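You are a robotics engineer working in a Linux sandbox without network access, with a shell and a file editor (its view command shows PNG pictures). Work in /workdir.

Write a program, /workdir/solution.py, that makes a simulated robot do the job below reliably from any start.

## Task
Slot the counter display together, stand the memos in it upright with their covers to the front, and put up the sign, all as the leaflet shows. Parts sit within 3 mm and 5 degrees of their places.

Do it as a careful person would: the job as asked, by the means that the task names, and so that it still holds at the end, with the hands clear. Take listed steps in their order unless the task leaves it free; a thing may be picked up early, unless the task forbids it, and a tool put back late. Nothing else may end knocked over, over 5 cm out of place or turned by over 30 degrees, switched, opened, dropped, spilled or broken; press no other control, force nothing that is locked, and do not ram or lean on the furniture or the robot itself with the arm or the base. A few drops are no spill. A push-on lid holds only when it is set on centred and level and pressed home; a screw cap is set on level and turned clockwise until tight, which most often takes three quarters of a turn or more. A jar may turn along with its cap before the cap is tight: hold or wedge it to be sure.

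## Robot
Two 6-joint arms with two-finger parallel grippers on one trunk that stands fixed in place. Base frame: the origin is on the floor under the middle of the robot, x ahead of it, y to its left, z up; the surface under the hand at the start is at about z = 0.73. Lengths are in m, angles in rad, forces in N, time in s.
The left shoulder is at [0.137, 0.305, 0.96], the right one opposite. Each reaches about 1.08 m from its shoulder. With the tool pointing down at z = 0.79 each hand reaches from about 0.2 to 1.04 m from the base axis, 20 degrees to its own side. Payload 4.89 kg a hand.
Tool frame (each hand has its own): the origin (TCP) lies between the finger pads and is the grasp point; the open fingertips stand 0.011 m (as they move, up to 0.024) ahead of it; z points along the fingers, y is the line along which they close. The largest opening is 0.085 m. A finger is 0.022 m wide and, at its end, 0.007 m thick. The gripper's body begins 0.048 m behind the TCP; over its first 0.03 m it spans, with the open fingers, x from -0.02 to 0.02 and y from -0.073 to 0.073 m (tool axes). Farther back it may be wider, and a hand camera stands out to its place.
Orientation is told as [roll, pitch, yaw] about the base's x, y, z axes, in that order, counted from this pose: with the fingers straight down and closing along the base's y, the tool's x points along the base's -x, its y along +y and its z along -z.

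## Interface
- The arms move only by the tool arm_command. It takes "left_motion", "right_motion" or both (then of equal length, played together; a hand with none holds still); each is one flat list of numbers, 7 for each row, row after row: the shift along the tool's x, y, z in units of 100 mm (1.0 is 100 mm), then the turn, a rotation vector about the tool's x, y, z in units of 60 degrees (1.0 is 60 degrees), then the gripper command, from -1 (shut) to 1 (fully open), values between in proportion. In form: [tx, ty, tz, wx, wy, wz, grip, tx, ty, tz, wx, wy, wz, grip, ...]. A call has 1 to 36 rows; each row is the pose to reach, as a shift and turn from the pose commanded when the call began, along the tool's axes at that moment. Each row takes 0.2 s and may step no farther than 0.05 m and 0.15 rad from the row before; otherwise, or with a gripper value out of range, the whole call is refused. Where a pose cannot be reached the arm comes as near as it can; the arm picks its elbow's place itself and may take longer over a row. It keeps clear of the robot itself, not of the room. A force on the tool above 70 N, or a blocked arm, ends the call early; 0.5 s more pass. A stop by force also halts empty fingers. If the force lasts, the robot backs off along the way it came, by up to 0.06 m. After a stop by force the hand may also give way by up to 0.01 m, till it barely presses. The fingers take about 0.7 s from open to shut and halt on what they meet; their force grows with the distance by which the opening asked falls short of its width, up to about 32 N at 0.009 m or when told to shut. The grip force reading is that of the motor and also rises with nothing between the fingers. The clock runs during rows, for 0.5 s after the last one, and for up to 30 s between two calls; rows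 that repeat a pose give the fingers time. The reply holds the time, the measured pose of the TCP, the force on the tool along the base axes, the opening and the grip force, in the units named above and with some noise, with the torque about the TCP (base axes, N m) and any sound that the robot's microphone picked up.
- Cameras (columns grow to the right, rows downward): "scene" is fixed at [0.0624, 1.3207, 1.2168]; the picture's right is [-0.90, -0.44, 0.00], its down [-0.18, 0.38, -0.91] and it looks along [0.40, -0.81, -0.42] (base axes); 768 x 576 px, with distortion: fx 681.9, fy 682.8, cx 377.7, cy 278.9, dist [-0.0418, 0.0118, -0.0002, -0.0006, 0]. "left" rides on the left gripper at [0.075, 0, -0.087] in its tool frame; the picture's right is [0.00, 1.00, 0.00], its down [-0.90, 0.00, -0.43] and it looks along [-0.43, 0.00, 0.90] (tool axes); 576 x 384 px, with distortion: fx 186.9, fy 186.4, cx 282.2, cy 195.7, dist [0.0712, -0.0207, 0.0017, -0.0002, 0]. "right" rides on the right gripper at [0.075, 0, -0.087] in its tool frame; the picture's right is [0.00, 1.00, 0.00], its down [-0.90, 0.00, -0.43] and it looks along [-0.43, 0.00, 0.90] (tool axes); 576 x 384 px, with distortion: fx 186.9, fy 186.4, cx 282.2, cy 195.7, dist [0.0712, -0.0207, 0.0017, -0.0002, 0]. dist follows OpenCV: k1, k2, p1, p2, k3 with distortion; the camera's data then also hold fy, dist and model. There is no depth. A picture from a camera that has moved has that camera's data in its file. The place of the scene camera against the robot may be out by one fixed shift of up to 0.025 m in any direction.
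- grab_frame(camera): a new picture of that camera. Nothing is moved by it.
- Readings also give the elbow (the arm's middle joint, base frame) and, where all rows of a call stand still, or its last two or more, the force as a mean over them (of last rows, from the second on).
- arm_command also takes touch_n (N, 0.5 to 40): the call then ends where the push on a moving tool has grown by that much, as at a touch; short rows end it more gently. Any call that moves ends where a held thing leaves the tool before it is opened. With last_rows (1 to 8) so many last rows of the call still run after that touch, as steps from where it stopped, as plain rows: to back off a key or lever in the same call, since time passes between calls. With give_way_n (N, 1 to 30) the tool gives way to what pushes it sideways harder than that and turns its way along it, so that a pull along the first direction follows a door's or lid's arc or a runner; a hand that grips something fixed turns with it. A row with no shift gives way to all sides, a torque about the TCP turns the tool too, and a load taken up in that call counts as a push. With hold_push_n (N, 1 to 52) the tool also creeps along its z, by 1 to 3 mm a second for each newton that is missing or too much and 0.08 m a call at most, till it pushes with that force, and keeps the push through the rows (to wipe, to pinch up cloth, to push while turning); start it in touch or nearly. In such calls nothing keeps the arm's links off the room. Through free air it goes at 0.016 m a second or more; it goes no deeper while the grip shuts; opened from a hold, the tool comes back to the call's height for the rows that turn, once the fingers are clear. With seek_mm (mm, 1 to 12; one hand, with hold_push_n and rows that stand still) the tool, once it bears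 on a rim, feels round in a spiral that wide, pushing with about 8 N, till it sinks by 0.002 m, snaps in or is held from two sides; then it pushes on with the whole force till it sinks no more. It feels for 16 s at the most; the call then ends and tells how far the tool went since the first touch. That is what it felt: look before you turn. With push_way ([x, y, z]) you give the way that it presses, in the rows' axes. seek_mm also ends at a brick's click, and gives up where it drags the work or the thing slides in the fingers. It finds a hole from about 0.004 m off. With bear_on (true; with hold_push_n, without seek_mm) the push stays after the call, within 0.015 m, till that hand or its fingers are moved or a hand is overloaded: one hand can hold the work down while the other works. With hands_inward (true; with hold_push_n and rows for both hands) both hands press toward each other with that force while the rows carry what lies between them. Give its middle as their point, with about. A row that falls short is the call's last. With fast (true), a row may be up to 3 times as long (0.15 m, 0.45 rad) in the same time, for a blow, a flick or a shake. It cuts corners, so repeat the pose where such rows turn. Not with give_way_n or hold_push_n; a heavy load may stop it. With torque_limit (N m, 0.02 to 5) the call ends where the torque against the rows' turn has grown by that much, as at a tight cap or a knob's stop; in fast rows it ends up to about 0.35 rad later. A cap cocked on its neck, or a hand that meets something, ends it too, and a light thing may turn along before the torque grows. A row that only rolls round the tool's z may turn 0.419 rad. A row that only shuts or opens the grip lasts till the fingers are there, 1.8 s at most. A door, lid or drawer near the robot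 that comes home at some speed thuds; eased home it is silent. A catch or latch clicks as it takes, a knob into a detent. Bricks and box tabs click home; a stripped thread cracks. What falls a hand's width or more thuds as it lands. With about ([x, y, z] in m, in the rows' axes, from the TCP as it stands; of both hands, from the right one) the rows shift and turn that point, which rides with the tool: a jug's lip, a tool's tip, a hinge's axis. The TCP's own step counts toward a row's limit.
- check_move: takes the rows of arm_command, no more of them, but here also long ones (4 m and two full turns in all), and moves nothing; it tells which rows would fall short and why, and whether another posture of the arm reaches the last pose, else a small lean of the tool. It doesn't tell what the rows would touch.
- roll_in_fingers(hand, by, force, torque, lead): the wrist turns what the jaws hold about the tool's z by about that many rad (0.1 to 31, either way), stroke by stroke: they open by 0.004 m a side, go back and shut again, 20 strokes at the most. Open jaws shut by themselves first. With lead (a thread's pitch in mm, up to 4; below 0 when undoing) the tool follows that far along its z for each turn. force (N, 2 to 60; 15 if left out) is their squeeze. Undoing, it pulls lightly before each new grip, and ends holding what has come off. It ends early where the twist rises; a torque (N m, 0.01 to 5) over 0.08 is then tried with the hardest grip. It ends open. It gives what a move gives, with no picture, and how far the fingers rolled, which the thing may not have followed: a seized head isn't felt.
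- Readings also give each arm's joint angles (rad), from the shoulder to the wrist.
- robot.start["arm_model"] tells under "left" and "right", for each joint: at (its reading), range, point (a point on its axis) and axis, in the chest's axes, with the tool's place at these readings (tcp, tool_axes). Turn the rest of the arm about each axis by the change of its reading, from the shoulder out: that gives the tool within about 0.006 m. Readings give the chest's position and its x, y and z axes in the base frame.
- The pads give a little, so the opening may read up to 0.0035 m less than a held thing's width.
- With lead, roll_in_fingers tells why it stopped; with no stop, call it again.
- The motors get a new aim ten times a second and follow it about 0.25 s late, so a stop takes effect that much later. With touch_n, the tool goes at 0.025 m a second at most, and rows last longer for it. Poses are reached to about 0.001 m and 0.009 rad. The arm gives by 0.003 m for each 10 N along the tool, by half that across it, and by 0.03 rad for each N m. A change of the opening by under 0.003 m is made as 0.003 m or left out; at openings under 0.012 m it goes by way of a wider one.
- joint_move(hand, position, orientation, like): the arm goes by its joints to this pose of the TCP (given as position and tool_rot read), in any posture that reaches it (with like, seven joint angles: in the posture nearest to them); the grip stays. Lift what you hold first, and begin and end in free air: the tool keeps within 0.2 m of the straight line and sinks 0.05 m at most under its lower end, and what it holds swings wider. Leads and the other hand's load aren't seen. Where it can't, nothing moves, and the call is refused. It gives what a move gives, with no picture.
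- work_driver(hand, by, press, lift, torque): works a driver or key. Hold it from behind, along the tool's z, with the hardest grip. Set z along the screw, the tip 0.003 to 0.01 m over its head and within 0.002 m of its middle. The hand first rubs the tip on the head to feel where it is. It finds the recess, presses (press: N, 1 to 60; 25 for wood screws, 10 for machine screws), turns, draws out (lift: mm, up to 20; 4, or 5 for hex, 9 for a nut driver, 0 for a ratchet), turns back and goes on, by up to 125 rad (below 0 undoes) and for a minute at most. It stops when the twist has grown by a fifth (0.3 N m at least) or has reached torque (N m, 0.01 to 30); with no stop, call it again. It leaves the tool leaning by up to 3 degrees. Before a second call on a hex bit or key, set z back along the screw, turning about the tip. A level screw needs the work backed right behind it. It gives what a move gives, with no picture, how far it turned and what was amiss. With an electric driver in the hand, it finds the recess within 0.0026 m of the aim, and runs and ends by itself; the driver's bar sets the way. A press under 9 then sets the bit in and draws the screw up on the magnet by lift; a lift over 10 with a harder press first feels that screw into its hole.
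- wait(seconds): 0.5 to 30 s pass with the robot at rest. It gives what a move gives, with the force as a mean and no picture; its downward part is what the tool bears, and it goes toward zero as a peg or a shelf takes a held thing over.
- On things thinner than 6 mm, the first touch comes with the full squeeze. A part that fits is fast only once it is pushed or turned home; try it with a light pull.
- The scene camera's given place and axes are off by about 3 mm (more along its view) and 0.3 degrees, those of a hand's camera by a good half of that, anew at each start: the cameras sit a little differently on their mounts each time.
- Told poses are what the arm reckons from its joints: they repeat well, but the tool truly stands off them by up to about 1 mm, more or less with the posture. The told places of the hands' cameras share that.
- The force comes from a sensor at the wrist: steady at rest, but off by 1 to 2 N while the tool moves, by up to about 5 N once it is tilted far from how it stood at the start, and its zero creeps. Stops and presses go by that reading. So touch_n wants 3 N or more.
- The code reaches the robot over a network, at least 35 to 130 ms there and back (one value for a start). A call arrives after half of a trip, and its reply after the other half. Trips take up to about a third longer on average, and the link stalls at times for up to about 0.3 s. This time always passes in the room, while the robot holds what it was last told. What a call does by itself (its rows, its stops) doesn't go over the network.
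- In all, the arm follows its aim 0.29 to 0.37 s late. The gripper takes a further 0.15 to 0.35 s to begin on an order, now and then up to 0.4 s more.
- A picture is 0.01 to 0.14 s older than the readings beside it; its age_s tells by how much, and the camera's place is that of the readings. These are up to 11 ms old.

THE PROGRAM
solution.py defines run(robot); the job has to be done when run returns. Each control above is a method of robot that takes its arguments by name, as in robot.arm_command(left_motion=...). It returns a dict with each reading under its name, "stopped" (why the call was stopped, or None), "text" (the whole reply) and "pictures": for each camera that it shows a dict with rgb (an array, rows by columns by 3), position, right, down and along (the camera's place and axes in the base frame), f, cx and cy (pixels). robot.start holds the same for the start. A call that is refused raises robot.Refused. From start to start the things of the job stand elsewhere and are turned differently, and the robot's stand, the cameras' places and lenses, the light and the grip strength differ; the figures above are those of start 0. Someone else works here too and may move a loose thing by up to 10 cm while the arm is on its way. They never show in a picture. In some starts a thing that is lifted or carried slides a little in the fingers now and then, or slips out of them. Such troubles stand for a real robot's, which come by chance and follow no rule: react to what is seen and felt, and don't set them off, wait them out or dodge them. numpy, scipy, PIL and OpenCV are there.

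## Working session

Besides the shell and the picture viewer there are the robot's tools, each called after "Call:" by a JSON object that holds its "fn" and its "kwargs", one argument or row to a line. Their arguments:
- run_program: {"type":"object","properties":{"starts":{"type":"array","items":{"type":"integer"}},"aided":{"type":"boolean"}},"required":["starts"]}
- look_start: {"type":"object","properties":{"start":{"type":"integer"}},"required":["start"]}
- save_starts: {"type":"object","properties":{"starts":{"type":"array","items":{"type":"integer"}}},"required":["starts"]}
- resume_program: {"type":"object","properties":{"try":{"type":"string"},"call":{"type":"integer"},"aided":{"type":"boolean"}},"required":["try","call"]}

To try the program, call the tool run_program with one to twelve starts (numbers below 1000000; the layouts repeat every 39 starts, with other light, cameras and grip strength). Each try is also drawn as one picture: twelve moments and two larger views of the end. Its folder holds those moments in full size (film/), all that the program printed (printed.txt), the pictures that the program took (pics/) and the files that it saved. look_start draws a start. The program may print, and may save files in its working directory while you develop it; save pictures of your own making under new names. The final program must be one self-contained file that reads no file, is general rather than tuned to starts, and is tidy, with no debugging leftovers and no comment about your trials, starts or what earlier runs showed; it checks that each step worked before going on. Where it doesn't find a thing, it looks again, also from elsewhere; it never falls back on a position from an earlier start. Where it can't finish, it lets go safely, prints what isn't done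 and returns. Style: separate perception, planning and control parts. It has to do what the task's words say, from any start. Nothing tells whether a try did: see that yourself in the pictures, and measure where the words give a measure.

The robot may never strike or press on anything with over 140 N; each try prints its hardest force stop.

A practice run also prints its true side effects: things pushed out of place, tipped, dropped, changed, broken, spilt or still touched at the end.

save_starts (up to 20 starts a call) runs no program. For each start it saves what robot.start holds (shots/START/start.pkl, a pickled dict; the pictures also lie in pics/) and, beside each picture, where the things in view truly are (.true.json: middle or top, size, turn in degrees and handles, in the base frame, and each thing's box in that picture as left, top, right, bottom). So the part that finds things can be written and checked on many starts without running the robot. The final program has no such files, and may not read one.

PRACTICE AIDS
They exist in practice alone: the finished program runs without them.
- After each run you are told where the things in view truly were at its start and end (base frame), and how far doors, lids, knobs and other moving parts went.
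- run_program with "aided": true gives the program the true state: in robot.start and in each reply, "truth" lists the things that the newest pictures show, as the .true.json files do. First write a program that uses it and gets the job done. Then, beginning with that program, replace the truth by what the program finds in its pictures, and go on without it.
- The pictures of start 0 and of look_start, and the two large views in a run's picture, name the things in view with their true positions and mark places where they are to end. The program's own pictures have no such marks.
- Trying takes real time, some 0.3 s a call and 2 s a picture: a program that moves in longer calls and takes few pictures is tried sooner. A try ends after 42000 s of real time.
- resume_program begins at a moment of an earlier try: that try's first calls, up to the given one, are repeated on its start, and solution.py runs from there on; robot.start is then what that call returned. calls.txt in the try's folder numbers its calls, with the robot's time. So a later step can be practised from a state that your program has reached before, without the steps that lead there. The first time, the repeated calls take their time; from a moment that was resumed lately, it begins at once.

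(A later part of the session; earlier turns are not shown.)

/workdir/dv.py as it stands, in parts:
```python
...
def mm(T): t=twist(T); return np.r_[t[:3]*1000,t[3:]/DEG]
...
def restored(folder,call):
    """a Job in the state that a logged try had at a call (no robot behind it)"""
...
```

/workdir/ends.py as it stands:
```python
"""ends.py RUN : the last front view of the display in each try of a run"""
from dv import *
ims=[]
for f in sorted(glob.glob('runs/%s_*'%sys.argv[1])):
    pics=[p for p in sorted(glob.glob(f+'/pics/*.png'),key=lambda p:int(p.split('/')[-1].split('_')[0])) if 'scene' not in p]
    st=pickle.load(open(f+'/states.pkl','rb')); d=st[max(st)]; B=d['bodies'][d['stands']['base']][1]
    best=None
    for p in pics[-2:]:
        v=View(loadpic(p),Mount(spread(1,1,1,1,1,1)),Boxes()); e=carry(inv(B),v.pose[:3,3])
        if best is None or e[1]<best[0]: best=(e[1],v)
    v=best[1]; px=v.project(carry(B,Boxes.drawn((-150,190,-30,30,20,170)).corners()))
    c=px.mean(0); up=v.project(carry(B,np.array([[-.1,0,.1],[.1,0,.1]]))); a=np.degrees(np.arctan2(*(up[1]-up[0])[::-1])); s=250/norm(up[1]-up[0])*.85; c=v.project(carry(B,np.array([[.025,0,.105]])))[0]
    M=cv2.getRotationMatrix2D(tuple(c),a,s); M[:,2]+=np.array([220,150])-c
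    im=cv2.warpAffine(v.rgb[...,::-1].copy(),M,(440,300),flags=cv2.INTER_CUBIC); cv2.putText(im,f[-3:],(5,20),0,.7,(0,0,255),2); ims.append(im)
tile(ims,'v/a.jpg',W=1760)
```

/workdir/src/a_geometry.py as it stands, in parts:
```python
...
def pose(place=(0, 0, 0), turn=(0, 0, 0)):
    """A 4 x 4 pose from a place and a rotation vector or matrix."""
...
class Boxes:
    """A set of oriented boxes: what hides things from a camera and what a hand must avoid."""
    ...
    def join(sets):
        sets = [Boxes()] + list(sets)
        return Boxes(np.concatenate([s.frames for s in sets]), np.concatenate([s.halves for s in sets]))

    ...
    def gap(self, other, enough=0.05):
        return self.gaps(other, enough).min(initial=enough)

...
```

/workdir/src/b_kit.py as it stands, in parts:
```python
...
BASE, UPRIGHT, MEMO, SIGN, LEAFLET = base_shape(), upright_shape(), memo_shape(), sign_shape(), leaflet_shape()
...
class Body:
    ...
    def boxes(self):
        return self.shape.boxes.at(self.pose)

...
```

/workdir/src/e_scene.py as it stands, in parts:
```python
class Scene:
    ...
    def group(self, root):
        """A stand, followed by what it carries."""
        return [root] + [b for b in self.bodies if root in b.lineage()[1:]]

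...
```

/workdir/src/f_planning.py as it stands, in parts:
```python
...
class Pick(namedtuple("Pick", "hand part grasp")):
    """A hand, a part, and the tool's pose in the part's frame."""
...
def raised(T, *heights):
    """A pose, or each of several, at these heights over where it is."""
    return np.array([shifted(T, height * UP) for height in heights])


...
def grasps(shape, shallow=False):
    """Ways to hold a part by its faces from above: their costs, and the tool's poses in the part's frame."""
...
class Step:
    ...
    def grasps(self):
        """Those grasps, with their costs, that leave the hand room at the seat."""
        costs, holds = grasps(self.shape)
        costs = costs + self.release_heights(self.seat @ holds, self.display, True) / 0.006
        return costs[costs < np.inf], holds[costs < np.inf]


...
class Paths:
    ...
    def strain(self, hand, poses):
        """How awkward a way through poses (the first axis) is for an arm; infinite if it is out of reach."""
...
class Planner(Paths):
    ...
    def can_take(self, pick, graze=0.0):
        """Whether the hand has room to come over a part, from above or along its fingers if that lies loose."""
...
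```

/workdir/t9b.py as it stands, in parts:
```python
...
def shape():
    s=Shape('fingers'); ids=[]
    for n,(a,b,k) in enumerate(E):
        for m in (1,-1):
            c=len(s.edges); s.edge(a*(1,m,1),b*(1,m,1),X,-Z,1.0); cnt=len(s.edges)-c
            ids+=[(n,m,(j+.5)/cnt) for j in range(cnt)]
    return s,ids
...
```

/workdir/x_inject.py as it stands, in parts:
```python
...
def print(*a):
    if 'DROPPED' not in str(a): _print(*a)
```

Call:
{"fn": "run_program", "kwargs": {
  "starts": [346,352,354,355,358,361,362,363,366,367,368,369]
}}

```text
start 346: the program ran to its end; ended at 1332 s after 847 calls; force stops 0; side effects: none; picture: runs/026_start346/film.png
truly, at the start (base frame, m): display base middle [0.822, -0.14, 0.766], turned -154.0 degrees; slotted upright middle [0.764, 0.074, 0.789], turned -135.0 degrees; slotted upright middle [0.736, 0.046, 0.789], turned -135.0 degrees; slotted upright middle [0.708, 0.018, 0.789], turned -135.0 degrees; slotted upright middle [0.679, -0.011, 0.789], turned -135.0 degrees; name rail middle [1.026, 0.056, 0.756], turned -23.0 degrees; slotted rail middle [1.04, 0.089, 0.756], turned -23.0 degrees; slotted rail middle [1.055, 0.122, 0.756], turned -23.0 degrees; slotted rail middle [1.069, 0.155, 0.756], turned -23.0 degrees; pocket memo middle [0.637, -0.305, 0.799], turned -129.0 degrees; pocket memo middle [0.473, -0.36, 0.799], turned -155.0 degrees; pocket memo middle [0.572, -0.252, 0.799], turned -129.0 degrees; pocket memo middle [0.508, -0.436, 0.799], turned -155.0 degrees; pocket memo middle [0.54, -0.225, 0.799], turned -129.0 degrees; pocket memo middle [0.67, -0.332, 0.799], turned -129.0 degrees; pocket memo middle [0.491, -0.398, 0.799], turned -155.0 degrees
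truly, at the end (base frame, m): display base middle [0.822, -0.141, 0.766], turned -154.0 degrees; slotted upright middle [0.941, -0.083, 0.787], turned -154.0 degrees; slotted upright middle [0.782, -0.16, 0.787], turned -154.0 degrees; slotted upright middle [0.703, -0.198, 0.787], turned -154.0 degrees; slotted upright middle [0.861, -0.122, 0.787], turned -154.0 degrees; name rail middle [0.81, -0.115, 0.762], turned -154.0 degrees; slotted rail middle [0.826, -0.149, 0.822], turned 26.0 degrees; slotted rail middle [0.835, -0.166, 0.822], turned 26.0 degrees; slotted rail middle [0.818, -0.132, 0.792], turned 26.0 degrees; pocket memo middle [0.893, -0.086, 0.805], turned -154.0 degrees; pocket memo middle [0.822, -0.14, 0.835], turned -154.0 degrees; pocket memo middle [0.744, -0.179, 0.835], turned -155.0 degrees; pocket memo middle [0.909, -0.12, 0.865], turned -154.0 degrees; pocket memo middle [0.813, -0.125, 0.805], turned -154.0 degrees; pocket memo middle [0.735, -0.162, 0.805], turned -154.0 degrees; pocket memo middle [0.9, -0.103, 0.835], turned -154.0 degrees
name rail: the rail rack was hard to see
The display is complete.

start 352: the program ran to its end; ended at 1431 s after 831 calls; force stops 0; side effects: none; picture: runs/026_start352/film.png
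truly, at the start (base frame, m): display base middle [0.832, -0.041, 0.766], turned 53.0 degrees; slotted upright middle [0.777, 0.08, 0.789], turned -153.0 degrees; slotted upright middle [0.741, 0.061, 0.789], turned -153.0 degrees; slotted upright middle [0.706, 0.043, 0.789], turned -153.0 degrees; slotted upright middle [0.67, 0.025, 0.789], turned -153.0 degrees; name rail middle [0.926, 0.202, 0.756], turned -50.0 degrees; slotted rail middle [0.954, 0.225, 0.756], turned -50.0 degrees; slotted rail middle [0.981, 0.248, 0.756], turned -50.0 degrees; slotted rail middle [1.009, 0.271, 0.756], turned -50.0 degrees; pocket memo middle [0.593, -0.221, 0.799], turned -136.0 degrees; pocket memo middle [0.479, -0.313, 0.799], turned -110.0 degrees; pocket memo middle [0.534, -0.161, 0.799], turned -136.0 degrees; pocket memo middle [0.557, -0.343, 0.799], turned -110.0 degrees; pocket memo middle [0.505, -0.131, 0.799], turned -136.0 degrees; pocket memo middle [0.623, -0.25, 0.799], turned -136.0 degrees; pocket memo middle [0.518, -0.328, 0.799], turned -110.0 degrees
truly, at the end (base frame, m): display base middle [0.789, -0.053, 0.766], turned 49.0 degrees; slotted upright middle [0.702, -0.152, 0.787], turned 49.0 degrees; slotted upright middle [0.818, -0.02, 0.787], turned 48.0 degrees; slotted upright middle [0.876, 0.047, 0.787], turned 48.0 degrees; slotted upright middle [0.76, -0.086, 0.787], turned 48.0 degrees; name rail middle [0.811, -0.072, 0.762], turned 49.0 degrees; slotted rail middle [0.796, -0.059, 0.792], turned 49.0 degrees; slotted rail middle [0.782, -0.046, 0.822], turned 49.0 degrees; slotted rail middle [0.768, -0.034, 0.822], turned 49.0 degrees; pocket memo middle [0.744, -0.13, 0.805], turned 48.0 degrees; pocket memo middle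 [0.79, -0.052, 0.835], turned 48.0 degrees; pocket memo middle [0.848, 0.013, 0.835], turned 49.0 degrees; pocket memo middle [0.718, -0.107, 0.865], turned 48.0 degrees; pocket memo middle [0.804, -0.066, 0.805], turned 48.0 degrees; pocket memo middle [0.861, 0.001, 0.805], turned 49.0 degrees; pocket memo middle [0.732, -0.12, 0.835], turned 48.0 degrees
The display is complete.

start 354: the program ran to its end; ended at 1223 s after 780 calls; force stops 0; side effects: none; picture: runs/026_start354/film.png
truly, at the start (base frame, m): display base middle [0.774, 0.092, 0.766], turned -152.0 degrees; slotted upright middle [0.725, 0.265, 0.789], turned -142.0 degrees; slotted upright middle [0.693, 0.24, 0.789], turned -142.0 degrees; slotted upright middle [0.662, 0.215, 0.789], turned -142.0 degrees; slotted upright middle [0.631, 0.19, 0.789], turned -142.0 degrees; name rail middle [1.047, 0.223, 0.756], turned -25.0 degrees; slotted rail middle [1.062, 0.256, 0.756], turned -25.0 degrees; slotted rail middle [1.077, 0.288, 0.756], turned -25.0 degrees; slotted rail middle [1.092, 0.321, 0.756], turned -25.0 degrees; pocket memo middle [0.6, -0.059, 0.799], turned -132.0 degrees; pocket memo middle [0.402, -0.044, 0.799], turned -135.0 degrees; pocket memo middle [0.537, -0.003, 0.799], turned -132.0 degrees; pocket memo middle [0.461, -0.104, 0.799], turned -135.0 degrees; pocket memo middle [0.506, 0.025, 0.799], turned -132.0 degrees; pocket memo middle [0.631, -0.087, 0.799], turned -132.0 degrees; pocket memo middle [0.431, -0.074, 0.799], turned -135.0 degrees
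truly, at the end (base frame, m): display base middle [0.774, 0.092, 0.766], turned -152.0 degrees; slotted upright middle [0.891, 0.153, 0.787], turned -152.0 degrees; slotted upright middle [0.735, 0.071, 0.787], turned -152.0 degrees; slotted upright middle [0.658, 0.03, 0.787], turned -152.0 degrees; slotted upright middle [0.813, 0.112, 0.787], turned -152.0 degrees; name rail middle [0.761, 0.117, 0.762], turned -152.0 degrees; slotted rail middle [0.77, 0.1, 0.792], turned 28.0 degrees; slotted rail middle [0.788, 0.067, 0.822], turned 28.0 degrees; slotted rail middle [0.779, 0.083, 0.822], turned 28.0 degrees; pocket memo middle [0.842, 0.15, 0.805], turned -153.0 degrees; pocket memo middle [0.773, 0.092, 0.835], turned -152.0 degrees; pocket memo middle [0.696, 0.05, 0.835], turned -152.0 degrees; pocket memo middle [0.862, 0.118, 0.865], turned -153.0 degrees; pocket memo middle [0.766, 0.108, 0.805], turned -153.0 degrees; pocket memo middle [0.687, 0.068, 0.805], turned -152.0 degrees; pocket memo middle [0.853, 0.133, 0.835], turned -152.0 degrees
The display is complete.

start 355: the program ran to its end; ended at 1406 s after 832 calls; force stops 0; side effects: none; picture: runs/026_start355/film.png
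truly, at the start (base frame, m): display base middle [0.563, 0.521, 0.766], turned 93.0 degrees; slotted upright middle [0.339, 0.683, 0.789], turned -72.0 degrees; slotted upright middle [0.352, 0.645, 0.789], turned -72.0 degrees; slotted upright middle [0.364, 0.607, 0.789], turned -72.0 degrees; slotted upright middle [0.376, 0.568, 0.789], turned -72.0 degrees; name rail middle [0.441, 0.783, 0.756], turned -4.0 degrees; slotted rail middle [0.443, 0.819, 0.756], turned -4.0 degrees; slotted rail middle [0.446, 0.855, 0.756], turned -4.0 degrees; slotted rail middle [0.449, 0.891, 0.756], turned -4.0 degrees; pocket memo middle [0.464, 0.281, 0.799], turned -85.0 degrees; pocket memo middle [0.325, 0.146, 0.799], turned -88.0 degrees; pocket memo middle [0.38, 0.274, 0.799], turned -85.0 degrees; pocket memo middle [0.409, 0.149, 0.799], turned -88.0 degrees; pocket memo middle [0.338, 0.27, 0.799], turned -85.0 degrees; pocket memo middle [0.506, 0.285, 0.799], turned -85.0 degrees; pocket memo middle [0.367, 0.147, 0.799], turned -88.0 degrees
truly, at the end (base frame, m): display base middle [0.561, 0.519, 0.766], turned 93.0 degrees; slotted upright middle [0.568, 0.388, 0.787], turned 93.0 degrees; slotted upright middle [0.559, 0.563, 0.787], turned 93.0 degrees; slotted upright middle [0.554, 0.651, 0.787], turned 93.0 degrees; slotted upright middle [0.563, 0.475, 0.787], turned 93.0 degrees; name rail middle [0.589, 0.521, 0.762], turned 93.0 degrees; slotted rail middle [0.551, 0.519, 0.822], turned 93.0 degrees; slotted rail middle [0.533, 0.518, 0.822], turned 93.0 degrees; slotted rail middle [0.571, 0.52, 0.792], turned 93.0 degrees; pocket memo middle [0.586, 0.432, 0.805], turned 94.0 degrees; pocket memo middle [0.542, 0.518, 0.865], turned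 93.0 degrees; pocket memo middle [0.556, 0.608, 0.835], turned 94.0 degrees; pocket memo middle [0.58, 0.521, 0.805], turned 93.0 degrees; pocket memo middle [0.575, 0.608, 0.805], turned 93.0 degrees; pocket memo middle [0.547, 0.43, 0.865], turned 93.0 degrees; pocket memo middle [0.561, 0.519, 0.835], turned 93.0 degrees
purple memo of row 3: the memo has left the fingers
The display is complete.

start 358: the program ran to its end; ended at 1408 s after 850 calls; force stops 0; side effects: none; picture: runs/026_start358/film.png
truly, at the start (base frame, m): display base middle [0.827, -0.062, 0.766], turned -134.0 degrees; slotted upright middle [0.786, 0.094, 0.789], turned -159.0 degrees; slotted upright middle [0.749, 0.08, 0.789], turned -159.0 degrees; slotted upright middle [0.711, 0.065, 0.789], turned -159.0 degrees; slotted upright middle [0.674, 0.051, 0.789], turned -159.0 degrees; name rail middle [0.979, 0.16, 0.756], turned -68.0 degrees; slotted rail middle [1.013, 0.173, 0.756], turned -68.0 degrees; slotted rail middle [1.046, 0.186, 0.756], turned -68.0 degrees; slotted rail middle [1.079, 0.2, 0.756], turned -68.0 degrees; pocket memo middle [0.587, -0.175, 0.799], turned -123.0 degrees; pocket memo middle [0.386, -0.242, 0.799], turned -128.0 degrees; pocket memo middle [0.517, -0.129, 0.799], turned -123.0 degrees; pocket memo middle [0.452, -0.295, 0.799], turned -128.0 degrees; pocket memo middle [0.482, -0.106, 0.799], turned -123.0 degrees; pocket memo middle [0.622, -0.198, 0.799], turned -123.0 degrees; pocket memo middle [0.419, -0.269, 0.799], turned -128.0 degrees
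truly, at the end (base frame, m): display base middle [0.827, -0.062, 0.766], turned -134.0 degrees; slotted upright middle [0.919, 0.032, 0.787], turned -134.0 degrees; slotted upright middle [0.858, -0.031, 0.787], turned -134.0 degrees; slotted upright middle [0.796, -0.094, 0.787], turned -134.0 degrees; slotted upright middle [0.735, -0.157, 0.787], turned -135.0 degrees; name rail middle [0.807, -0.042, 0.762], turned -134.0 degrees; slotted rail middle [0.82, -0.055, 0.792], turned 46.0 degrees; slotted rail middle [0.834, -0.069, 0.822], turned 46.0 degrees; slotted rail middle [0.848, -0.083, 0.822], turned -134.0 degrees; pocket memo middle [0.873, 0.013, 0.805], turned -134.0 degrees; pocket memo middle [0.828, -0.062, 0.835], turned -135.0 degrees; pocket memo middle [0.764, -0.126, 0.835], turned -135.0 degrees; pocket memo middle [0.888, 0.0, 0.835], turned -134.0 degrees; pocket memo middle [0.811, -0.049, 0.805], turned -135.0 degrees; pocket memo middle [0.752, -0.112, 0.805], turned -134.0 degrees; pocket memo middle [0.901, -0.011, 0.865], turned -135.0 degrees
rail 2: the rail rack was hard to see
The display is complete.

start 361: the program ran to its end; ended at 1222 s after 794 calls; force stops 0; side effects: none; picture: runs/026_start361/film.png
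truly, at the start (base frame, m): display base middle [0.516, 0.52, 0.766], turned -121.0 degrees; slotted upright middle [0.327, 0.602, 0.789], turned -87.0 degrees; slotted upright middle [0.329, 0.562, 0.789], turned -87.0 degrees; slotted upright middle [0.331, 0.522, 0.789], turned -87.0 degrees; slotted upright middle [0.333, 0.482, 0.789], turned -87.0 degrees; name rail middle [0.519, 0.791, 0.756], turned -12.0 degrees; slotted rail middle [0.526, 0.826, 0.756], turned -12.0 degrees; slotted rail middle [0.534, 0.861, 0.756], turned -12.0 degrees; slotted rail middle [0.542, 0.896, 0.756], turned -12.0 degrees; pocket memo middle [0.539, 0.273, 0.799], turned -100.0 degrees; pocket memo middle [0.404, 0.148, 0.799], turned -101.0 degrees; pocket memo middle [0.457, 0.287, 0.799], turned -100.0 degrees; pocket memo middle [0.486, 0.132, 0.799], turned -101.0 degrees; pocket memo middle [0.415, 0.294, 0.799], turned -100.0 degrees; pocket memo middle [0.581, 0.265, 0.799], turned -100.0 degrees; pocket memo middle [0.445, 0.14, 0.799], turned -101.0 degrees
truly, at the end (base frame, m): display base middle [0.516, 0.52, 0.766], turned -121.0 degrees; slotted upright middle [0.583, 0.634, 0.787], turned -120.0 degrees; slotted upright middle [0.494, 0.482, 0.787], turned -120.0 degrees; slotted upright middle [0.449, 0.406, 0.787], turned -120.0 degrees; slotted upright middle [0.539, 0.558, 0.787], turned -120.0 degrees; slotted rail middle [0.525, 0.515, 0.822], turned -120.0 degrees; slotted rail middle [0.541, 0.506, 0.822], turned -120.0 degrees; pocket memo middle [0.544, 0.606, 0.805], turned -121.0 degrees; pocket memo middle [0.516, 0.521, 0.835], turned -121.0 degrees; pocket memo middle [0.47, 0.444, 0.835], turned -120.0 degrees; pocket memo middle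 [0.578, 0.587, 0.865], turned -121.0 degrees; pocket memo middle [0.455, 0.454, 0.805], turned -121.0 degrees; pocket memo middle [0.562, 0.596, 0.835], turned -121.0 degrees; pocket memo middle [0.532, 0.511, 0.865], turned -121.0 degrees; pocket memo middle [0.488, 0.434, 0.865], turned -120.0 degrees; flag sign middle [0.424, 0.365, 0.805], turned -121.0 degrees
The display is complete.

start 362: the program ran to its end; ended at 1232 s after 785 calls; force stops 0; side effects: none; picture: runs/026_start362/film.png
truly, at the start (base frame, m): display base middle [0.485, 0.506, 0.766], turned -74.0 degrees; slotted upright middle [0.339, 0.519, 0.789], turned -102.0 degrees; slotted upright middle [0.331, 0.479, 0.789], turned -102.0 degrees; slotted upright middle [0.323, 0.44, 0.789], turned -102.0 degrees; slotted upright middle [0.315, 0.401, 0.789], turned -102.0 degrees; name rail middle [0.573, 0.763, 0.756], turned 25.0 degrees; slotted rail middle [0.558, 0.795, 0.756], turned 25.0 degrees; slotted rail middle [0.543, 0.828, 0.756], turned 25.0 degrees; slotted rail middle [0.528, 0.861, 0.756], turned 25.0 degrees; pocket memo middle [0.418, 0.245, 0.799], turned -76.0 degrees; pocket memo middle [0.382, 0.099, 0.799], turned -94.0 degrees; pocket memo middle [0.337, 0.225, 0.799], turned -76.0 degrees; pocket memo middle [0.465, 0.093, 0.799], turned -94.0 degrees; pocket memo middle [0.296, 0.215, 0.799], turned -76.0 degrees; pocket memo middle [0.459, 0.255, 0.799], turned -76.0 degrees; pocket memo middle [0.423, 0.096, 0.799], turned -94.0 degrees
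truly, at the end (base frame, m): display base middle [0.485, 0.506, 0.766], turned -74.0 degrees; slotted upright middle [0.449, 0.633, 0.787], turned -74.0 degrees; slotted upright middle [0.497, 0.464, 0.787], turned -74.0 degrees; slotted upright middle [0.522, 0.379, 0.787], turned -74.0 degrees; slotted upright middle [0.473, 0.548, 0.787], turned -74.0 degrees; name rail middle [0.458, 0.498, 0.762], turned -74.0 degrees; slotted rail middle [0.494, 0.508, 0.822], turned -74.0 degrees; slotted rail middle [0.512, 0.514, 0.822], turned -74.0 degrees; slotted rail middle [0.476, 0.503, 0.792], turned -74.0 degrees; pocket memo middle [0.442, 0.584, 0.805], turned -74.0 degrees; pocket memo middle [0.485, 0.506, 0.835], turned -73.0 degrees; pocket memo middle [0.509, 0.422, 0.835], turned -73.0 degrees; pocket memo middle [0.478, 0.595, 0.865], turned -73.0 degrees; pocket memo middle [0.467, 0.501, 0.805], turned -74.0 degrees; pocket memo middle [0.491, 0.418, 0.805], turned -74.0 degrees; pocket memo middle [0.461, 0.591, 0.835], turned -73.0 degrees
The display is complete.

start 363: the program ran to its end; ended at 1316 s after 793 calls; force stops 0; side effects: none; picture: runs/026_start363/film.png
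truly, at the start (base frame, m): display base middle [0.817, -0.131, 0.766], turned -126.0 degrees; slotted upright middle [0.713, 0.023, 0.789], turned -120.0 degrees; slotted upright middle [0.693, -0.012, 0.789], turned -120.0 degrees; slotted upright middle [0.673, -0.046, 0.789], turned -120.0 degrees; slotted upright middle [0.654, -0.081, 0.789], turned -120.0 degrees; name rail middle [0.959, 0.104, 0.756], turned -34.0 degrees; slotted rail middle [0.979, 0.134, 0.756], turned -34.0 degrees; slotted rail middle [1.0, 0.164, 0.756], turned -34.0 degrees; slotted rail middle [1.02, 0.194, 0.756], turned -34.0 degrees; pocket memo middle [0.631, -0.309, 0.799], turned -144.0 degrees; pocket memo middle [0.522, -0.355, 0.799], turned -173.0 degrees; pocket memo middle [0.582, -0.241, 0.799], turned -144.0 degrees; pocket memo middle [0.533, -0.438, 0.799], turned -173.0 degrees; pocket memo middle [0.557, -0.207, 0.799], turned -144.0 degrees; pocket memo middle [0.655, -0.343, 0.799], turned -144.0 degrees; pocket memo middle [0.528, -0.397, 0.799], turned -173.0 degrees
truly, at the end (base frame, m): display base middle [0.782, -0.111, 0.766], turned -103.0 degrees; slotted upright middle [0.811, 0.017, 0.787], turned -103.0 degrees; slotted upright middle [0.772, -0.154, 0.787], turned -103.0 degrees; slotted upright middle [0.753, -0.24, 0.787], turned -103.0 degrees; slotted upright middle [0.792, -0.068, 0.787], turned -103.0 degrees; name rail middle [0.754, -0.105, 0.762], turned -103.0 degrees; slotted rail middle [0.773, -0.109, 0.792], turned -103.0 degrees; slotted rail middle [0.81, -0.118, 0.822], turned -103.0 degrees; slotted rail middle [0.791, -0.114, 0.822], turned -103.0 degrees; pocket memo middle [0.782, -0.021, 0.805], turned -103.0 degrees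; pocket memo middle [0.782, -0.112, 0.835], turned -102.0 degrees; pocket memo middle [0.763, -0.198, 0.835], turned -103.0 degrees; pocket memo middle [0.82, -0.03, 0.865], turned -103.0 degrees; pocket memo middle [0.763, -0.107, 0.805], turned -103.0 degrees; pocket memo middle [0.744, -0.193, 0.805], turned -102.0 degrees; pocket memo middle [0.802, -0.025, 0.835], turned -103.0 degrees
The display is complete.

start 366: the program ran to its end; ended at 1455 s after 840 calls; force stops 0; side effects: none; picture: runs/026_start366/film.png
truly, at the start (base frame, m): display base middle [0.874, 0.03, 0.766], turned 39.0 degrees; slotted upright middle [0.815, 0.149, 0.789], turned -159.0 degrees; slotted upright middle [0.778, 0.134, 0.789], turned -159.0 degrees; slotted upright middle [0.74, 0.12, 0.789], turned -159.0 degrees; slotted upright middle [0.703, 0.106, 0.789], turned -159.0 degrees; name rail middle [1.032, 0.198, 0.756], turned -31.0 degrees; slotted rail middle [1.05, 0.229, 0.756], turned -31.0 degrees; slotted rail middle [1.069, 0.26, 0.756], turned -31.0 degrees; slotted rail middle [1.087, 0.291, 0.756], turned -31.0 degrees; pocket memo middle [0.72, -0.173, 0.799], turned -137.0 degrees; pocket memo middle [0.598, -0.196, 0.799], turned -166.0 degrees; pocket memo middle [0.663, -0.111, 0.799], turned -137.0 degrees; pocket memo middle [0.618, -0.278, 0.799], turned -166.0 degrees; pocket memo middle [0.634, -0.081, 0.799], turned -137.0 degrees; pocket memo middle [0.749, -0.203, 0.799], turned -137.0 degrees; pocket memo middle [0.608, -0.237, 0.799], turned -166.0 degrees
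truly, at the end (base frame, m): display base middle [0.84, 0.031, 0.766], turned 48.0 degrees; slotted upright middle [0.752, -0.067, 0.787], turned 48.0 degrees; slotted upright middle [0.87, 0.063, 0.787], turned 48.0 degrees; slotted upright middle [0.929, 0.128, 0.787], turned 48.0 degrees; slotted upright middle [0.81, -0.002, 0.787], turned 47.0 degrees; name rail middle [0.861, 0.011, 0.762], turned 48.0 degrees; slotted rail middle [0.847, 0.024, 0.792], turned 48.0 degrees; slotted rail middle [0.819, 0.05, 0.822], turned 48.0 degrees; slotted rail middle [0.833, 0.037, 0.822], turned 48.0 degrees; pocket memo middle [0.794, -0.046, 0.805], turned 48.0 degrees; pocket memo middle [0.826, 0.042, 0.865], turned 48.0 degrees; pocket memo middle [0.899, 0.096, 0.835], turned 47.0 degrees; pocket memo middle [0.78, -0.034, 0.835], turned 48.0 degrees; pocket memo middle [0.913, 0.084, 0.805], turned 48.0 degrees; pocket memo middle [0.766, -0.022, 0.865], turned 48.0 degrees; pocket memo middle [0.885, 0.109, 0.865], turned 48.0 degrees
rail 3: the long memo rack was hard to see
The display is complete.

start 367: the program ran to its end; ended at 1405 s after 810 calls; force stops 0; side effects: none; picture: runs/026_start367/film.png
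truly, at the start (base frame, m): display base middle [0.818, -0.049, 0.766], turned 33.0 degrees; slotted upright middle [0.778, 0.145, 0.789], turned -133.0 degrees; slotted upright middle [0.751, 0.116, 0.789], turned -133.0 degrees; slotted upright middle [0.723, 0.086, 0.789], turned -133.0 degrees; slotted upright middle [0.696, 0.057, 0.789], turned -133.0 degrees; name rail middle [0.933, 0.153, 0.756], turned -33.0 degrees; slotted rail middle [0.952, 0.184, 0.756], turned -33.0 degrees; slotted rail middle [0.972, 0.214, 0.756], turned -33.0 degrees; slotted rail middle [0.992, 0.244, 0.756], turned -33.0 degrees; pocket memo middle [0.532, -0.133, 0.799], turned -146.0 degrees; pocket memo middle [0.382, -0.182, 0.799], turned -138.0 degrees; pocket memo middle [0.485, -0.064, 0.799], turned -146.0 degrees; pocket memo middle [0.438, -0.244, 0.799], turned -138.0 degrees; pocket memo middle [0.461, -0.029, 0.799], turned -146.0 degrees; pocket memo middle [0.556, -0.168, 0.799], turned -146.0 degrees; pocket memo middle [0.41, -0.213, 0.799], turned -138.0 degrees
truly, at the end (base frame, m): display base middle [0.776, -0.035, 0.766], turned 56.0 degrees; slotted upright middle [0.703, -0.145, 0.787], turned 56.0 degrees; slotted upright middle [0.8, 0.002, 0.787], turned 56.0 degrees; slotted upright middle [0.849, 0.075, 0.787], turned 56.0 degrees; slotted upright middle [0.751, -0.071, 0.787], turned 56.0 degrees; name rail middle [0.799, -0.051, 0.762], turned 56.0 degrees; slotted rail middle [0.768, -0.029, 0.822], turned 56.0 degrees; slotted rail middle [0.752, -0.018, 0.822], turned 56.0 degrees; slotted rail middle [0.784, -0.04, 0.792], turned 56.0 degrees; pocket memo middle [0.743, -0.119, 0.805], turned 56.0 degrees; pocket memo middle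 [0.775, -0.035, 0.835], turned 56.0 degrees; pocket memo middle [0.825, 0.038, 0.835], turned 57.0 degrees; pocket memo middle [0.711, -0.098, 0.865], turned 56.0 degrees; pocket memo middle [0.791, -0.045, 0.805], turned 57.0 degrees; pocket memo middle [0.841, 0.028, 0.805], turned 56.0 degrees; pocket memo middle [0.727, -0.109, 0.835], turned 56.0 degrees
The display is complete.

start 368: the program ran to its end; ended at 621 s after 163 calls; force stops 0; side effects: none; picture: runs/026_start368/film.png
truly, at the start (base frame, m): display base middle [0.851, -0.114, 0.766], turned 48.0 degrees; slotted upright middle [0.832, 0.127, 0.789], turned -118.0 degrees; slotted upright middle [0.813, 0.092, 0.789], turned -118.0 degrees; slotted upright middle [0.795, 0.056, 0.789], turned -118.0 degrees; slotted upright middle [0.776, 0.021, 0.789], turned -118.0 degrees; name rail middle [0.993, 0.128, 0.756], turned -27.0 degrees; slotted rail middle [1.01, 0.16, 0.756], turned -27.0 degrees; slotted rail middle [1.026, 0.192, 0.756], turned -27.0 degrees; slotted rail middle [1.043, 0.224, 0.756], turned -27.0 degrees; pocket memo middle [0.635, -0.267, 0.799], turned -141.0 degrees; pocket memo middle [0.433, -0.279, 0.799], turned -131.0 degrees; pocket memo middle [0.582, -0.202, 0.799], turned -141.0 degrees; pocket memo middle [0.496, -0.334, 0.799], turned -131.0 degrees; pocket memo middle [0.555, -0.169, 0.799], turned -141.0 degrees; pocket memo middle [0.662, -0.299, 0.799], turned -141.0 degrees; pocket memo middle [0.464, -0.307, 0.799], turned -131.0 degrees
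truly, at the end (base frame, m): display base middle [0.91, -0.085, 0.766], turned 48.0 degrees; slotted upright middle [0.832, 0.127, 0.789], turned -118.0 degrees; slotted upright middle [0.813, 0.092, 0.789], turned -118.0 degrees; slotted upright middle [0.88, -0.118, 0.787], turned 48.0 degrees; slotted upright middle [0.821, -0.183, 0.787], turned 48.0 degrees; name rail middle [0.993, 0.128, 0.756], turned -27.0 degrees; slotted rail middle [1.01, 0.16, 0.756], turned -27.0 degrees; slotted rail middle [1.026, 0.192, 0.756], turned -27.0 degrees; slotted rail middle [1.043, 0.224, 0.756], turned -27.0 degrees; pocket memo middle [0.635, -0.267, 0.799], turned -141.0 degrees; pocket memo middle [0.433, -0.279, 0.799], turned -131.0 degrees; pocket memo middle [0.582, -0.202, 0.799], turned -141.0 degrees; pocket memo middle [0.496, -0.334, 0.799], turned -131.0 degrees; pocket memo middle [0.555, -0.169, 0.799], turned -141.0 degrees; pocket memo middle [0.662, -0.299, 0.799], turned -141.0 degrees; pocket memo middle [0.464, -0.307, 0.799], turned -131.0 degrees
base: the base has been moved
upright 3: no hand can bring the part to its seat
upright 3: no hand can bring the part to its seat
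upright 3: no hand can bring the part to its seat
upright 3: no hand can bring the part to its seat
upright 3: no hand can bring the part to its seat
upright 3: no hand can bring the part to its seat
upright 3: no hand can bring the part to its seat
upright 3: no hand can bring the part to its seat
upright 3: no hand can bring the part to its seat
upright 3: no hand can bring the part to its seat
Not done: upright 3, upright 4, name rail, rail 1, rail 2, rail 3, orange memo of row 1, teal memo of row 1, purple memo of row 1, orange memo of row 2, teal memo of row 2, purple memo of row 2, orange memo of row 3, teal memo of row 3, purple memo of row 3, sign

start 369: the program ran to its end; ended at 1440 s after 944 calls; force stops 0; side effects: none; picture: runs/026_start369/film.png
truly, at the start (base frame, m): display base middle [0.761, -0.053, 0.766], turned -123.0 degrees; slotted upright middle [0.689, 0.099, 0.789], turned -131.0 degrees; slotted upright middle [0.663, 0.069, 0.789], turned -131.0 degrees; slotted upright middle [0.636, 0.038, 0.789], turned -131.0 degrees; slotted upright middle [0.61, 0.008, 0.789], turned -131.0 degrees; name rail middle [0.92, 0.147, 0.756], turned -55.0 degrees; slotted rail middle [0.95, 0.167, 0.756], turned -55.0 degrees; slotted rail middle [0.98, 0.188, 0.756], turned -55.0 degrees; slotted rail middle [1.009, 0.208, 0.756], turned -55.0 degrees; pocket memo middle [0.599, -0.228, 0.799], turned -130.0 degrees; pocket memo middle [0.503, -0.303, 0.799], turned -172.0 degrees; pocket memo middle [0.534, -0.175, 0.799], turned -130.0 degrees; pocket memo middle [0.515, -0.386, 0.799], turned -172.0 degrees; pocket memo middle [0.502, -0.148, 0.799], turned -130.0 degrees; pocket memo middle [0.632, -0.255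, 0.799], turned -130.0 degrees; pocket memo middle [0.509, -0.344, 0.799], turned -172.0 degrees
truly, at the end (base frame, m): display base middle [0.761, -0.053, 0.766], turned -123.0 degrees; slotted upright middle [0.833, 0.057, 0.787], turned -123.0 degrees; slotted upright middle [0.785, -0.016, 0.787], turned -123.0 degrees; slotted upright middle [0.737, -0.09, 0.787], turned -123.0 degrees; slotted upright middle [0.689, -0.164, 0.787], turned -123.0 degrees; name rail middle [0.737, -0.037, 0.762], turned -123.0 degrees; slotted rail middle [0.753, -0.048, 0.792], turned -123.0 degrees; slotted rail middle [0.769, -0.058, 0.822], turned -123.0 degrees; slotted rail middle [0.785, -0.069, 0.822], turned -123.0 degrees; pocket memo middle [0.794, 0.031, 0.805], turned -123.0 degrees; pocket memo middle [0.76, -0.053, 0.835], turned -123.0 degrees; pocket memo middle [0.713, -0.126, 0.835], turned -123.0 degrees; pocket memo middle [0.825, 0.009, 0.865], turned -124.0 degrees; pocket memo middle [0.745, -0.043, 0.805], turned -123.0 degrees; pocket memo middle [0.696, -0.117, 0.805], turned -123.0 degrees; pocket memo middle [0.809, 0.021, 0.835], turned -123.0 degrees
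rail 3: the rail has left the fingers
rail 3: the part does not sit in its place
The display is complete.
```

```bash
cd /workdir; grep -n "base move\|shift\|TROUBLE\|place base\|==\|found" runs/026_start368/notes.txt | cut -c1-220 | head -30; python3 ends.py 026 >/dev/null 2>&1; ls v/a.jpg
```

```text
8:[19] place base 0.74/0.51(851,-113,48) 0.29/0.43(813,-79,-131) 0.27/0.38(823,-89,48) 0.20/0.37(769,-132,-130) 0.41/0.36(793,-172,45) 0.22/0.36(844,-63,-131)
22:[50] found ra [1017.  175.  -27.] 0.59 lo [ 608. -235. -141.] 0.66 sh [ 480. -321. -131.] 0.66 up [804.  75. -28.] 0.62 ba [ 851. -114.   48.] 0.76 le [ 947. -183. -130.] 0.46
25:[52] base move 46.57 18.50 [-19.81  40.16  -9.71]
26:[52] shift right [ 15.    25.8   72.66   0.   180.     0.  ] [-49.8   64.69   0.    -0.    -0.   -47.68]
31:[62] place base 0.78/0.75(908,-84,47) 0.48/0.55(886,-109,47) 0.51/0.55(930,-60,47) 0.26/0.41(889,-112,41) 0.48/0.39(852,-146,47) 0.21/0.37(874,-96,39)
33:[62] TROUBLE base the base has been moved
35:[63] base move 50.66 21.03 [-93.58  83.06  -9.42]
37:[63] == upright 1 right [ 27.     0.   101.85   0.   180.     0.  ]
77:[109] == upright 2 right [ 10.     0.   101.85   0.   180.     0.  ]
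117:[152] TROUBLE upright 3 no hand can bring the part to its seat
119:[153] TROUBLE upright 3 no hand can bring the part to its seat
121:[154] TROUBLE upright 3 no hand can bring the part to its seat
123:[155] TROUBLE upright 3 no hand can bring the part to its seat
125:[156] TROUBLE upright 3 no hand can bring the part to its seat
127:[157] TROUBLE upright 3 no hand can bring the part to its seat
129:[158] TROUBLE upright 3 no hand can bring the part to its seat
131:[159] TROUBLE upright 3 no hand can bring the part to its seat
133:[160] TROUBLE upright 3 no hand can bring the part to its seat
135:[161] TROUBLE upright 3 no hand can bring the part to its seat
v/a.jpg
```

View /workdir/runs/026_start368/film.png

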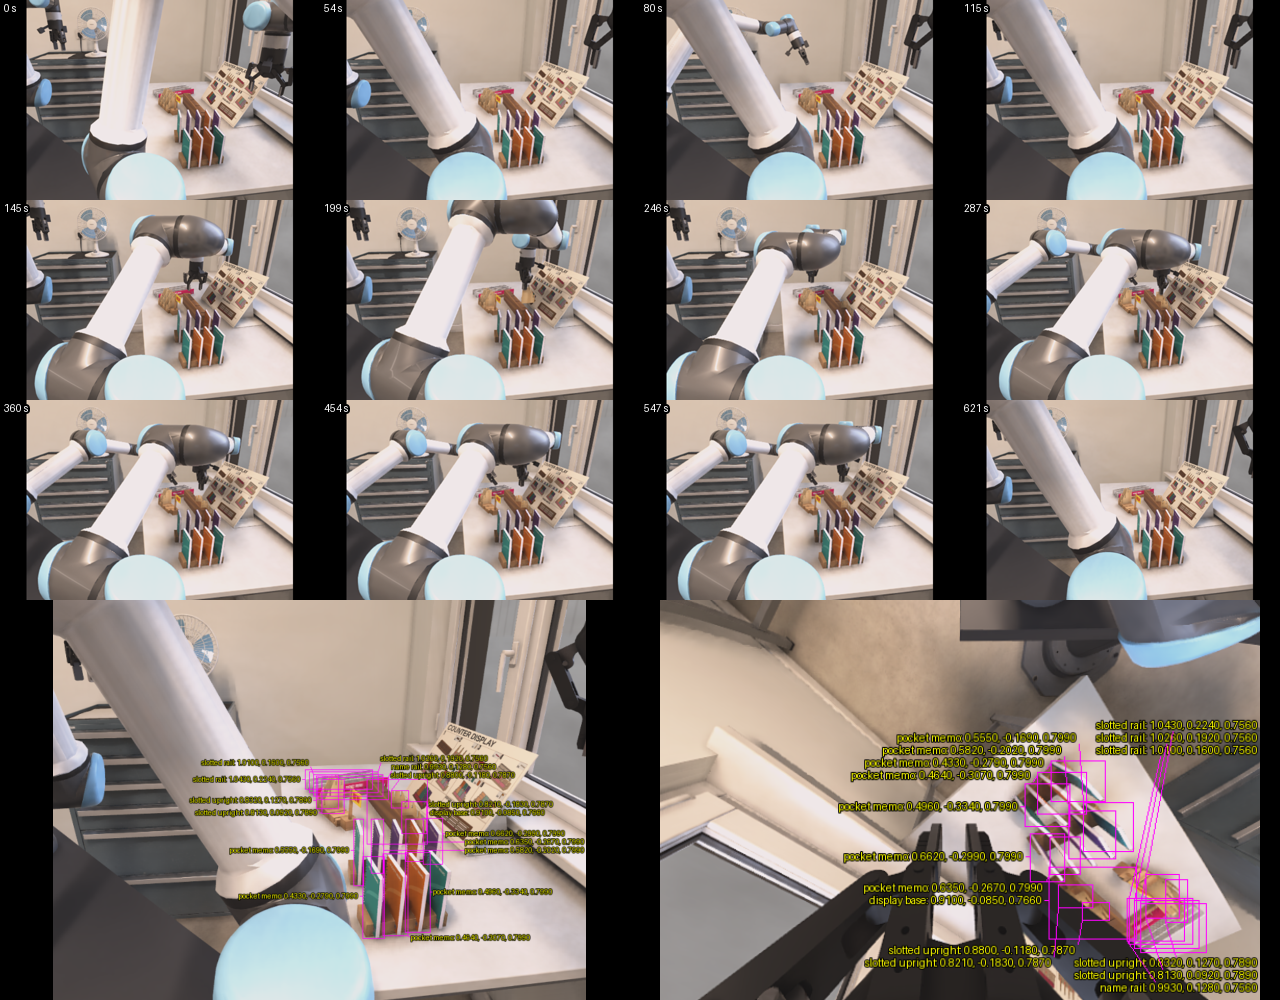

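```bash
cd /workdir && grep -H "has been moved" runs/0{0,1,2}*/printed.txt 2>/dev/null | grep -v "^runs/02[34]" | cut -c1-120 | head -40; cat > t71.py <<'EOF'
from dv import *
job=restored('026_start368',63); P=job.planner; base=job.scene.stands[BASE]
costs,holds=grasps(BASE)
for hand in job.rig.hands:
    s=P.strain(hand,raised(base.pose@holds,0,P.LIFT)); c=costs+s
    ok=[k for k in np.argsort(c) if c[k]<np.inf]
    print(hand.side,len(ok),[(round(costs[k],1),round(s[k],1),mm(holds[k])[[0,4]].round(),P.can_take(Pick(hand,base,holds[k]))) for k in ok[:14]])
print('gap leaflet',base.boxes.gap(job.scene.stands[LEAFLET].boxes))
for b in job.scene.stands.values(): print(b.shape.name,mm(b.pose)[[0,1,5]],base.boxes.gap(Boxes.join(x.boxes for x in job.scene.group(b)),0.2))
EOF
export OMP_NUM_THREADS=1; ulimit -v 1800000; python3 t71.py; sed -n 25,36p runs/026_start368/notes.txt | cut -c1-200
```

```text
runs/013_start157/printed.txt:rail 2: the rail rack has been moved
runs/013_start159/printed.txt:name rail: the base has been moved
runs/013_start160/printed.txt:upright 1: the base has been moved
runs/015_start157/printed.txt:rail 3: the rail rack has been moved
runs/016_start210/printed.txt:base: the base has been moved
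runs/022_start282/printed.txt:base: the base has been moved
runs/022_start295/printed.txt:upright 1: the short memo rack has been moved
runs/025_start318/printed.txt:upright 1: the upright rack has been moved
runs/026_start368/printed.txt:base: the base has been moved
left 0 []
right 86 [(np.float64(0.8), np.float64(0.1), array([ -0., 172.]), np.True_), (np.float64(0.8), np.float64(0.1), array([-0., -0.]), np.True_), (np.float64(0.9), np.float64(0.2), array([-15., 176.]), np.True_), (np.float64(0.9), np.float64(0.2), array([-15.,  -0.]), np.True_), (np.float64(1.2), np.float64(0.0), array([-0., -0.]), np.True_), (np.float64(1.2), np.float64(0.0), array([ -0., 168.]), np.True_), (np.float64(0.4), np.float64(0.8), array([ -0., 176.]), np.True_), (np.float64(0.4), np.float64(0.8), array([-0., -0.]), np.True_), (np.float64(1.3), np.float64(0.0), array([-15.,  -0.]), np.True_), (np.float64(1.3), np.float64(0.0), array([-15., 172.]), np.True_), (np.float64(0.5), np.float64(1.0), array([-15.,  -0.]), np.True_), (np.float64(0.5), np.float64(1.0), array([-15., 180.]), np.True_), (np.float64(1.6), np.float64(0.0), array([ -0., 164.]), np.True_), (np.float64(1.6), np.float64(0.0), array([-0., -0.]), np.True_)]
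gap leaflet 0.042932831793374204
rail rack [1016.82  174.64  -27.29] 0.04047057573895296
long memo rack [ 608.09 -234.71 -140.72] 0.11806757417597
short memo rack [ 479.98 -320.65 -130.89] 0.2
upright rack [804.18  74.82 -27.76] 0.08995157390770535
base [909.61 -85.51  47.76] -0.042
leaflet [ 946.9  -183.08 -130.38] 0.042932831793374204
[52] base move 46.57 18.50 [-19.81  40.16  -9.71]
[52] shift right [ 15.    25.8   72.66   0.   180.     0.  ] [-49.8   64.69   0.    -0.    -0.   -47.68]
[55] track base 0.88 421 [ 0.26 -0.57  0.01] | 0.88 421 [-0. -0.  0.]
[55] stands 0.80/157 0.88/621 0.85/642 0.65/921 0.86/690 0.47/190
[57] track base 0.20 320 [10.3   6.51 -0.51] | 0.20 320 [ 0.  -0.2  0.4]
[57] lost base 0.20 320
[62] place base 0.78/0.75(908,-84,47) 0.48/0.55(886,-109,47) 0.51/0.55(930,-60,47) 0.26/0.41(889,-112,41) 0.48/0.39(852,-146,47) 0.21/0.37(874,-96,39)
[62] track base 0.82 1414 [ 0.22 -1.17 -0.04] | 0.81 256 [-0.  -0.6 -0.8] | 0.88 388 [-0.2  0.1 -1. ] | 0.79 770 [-0.9  0.6 -0.4]
[62] TROUBLE base the base has been moved
[62] STATE 
[63] base move 50.66 21.03 [-93.58  83.06  -9.42]
[63] STATE 
```

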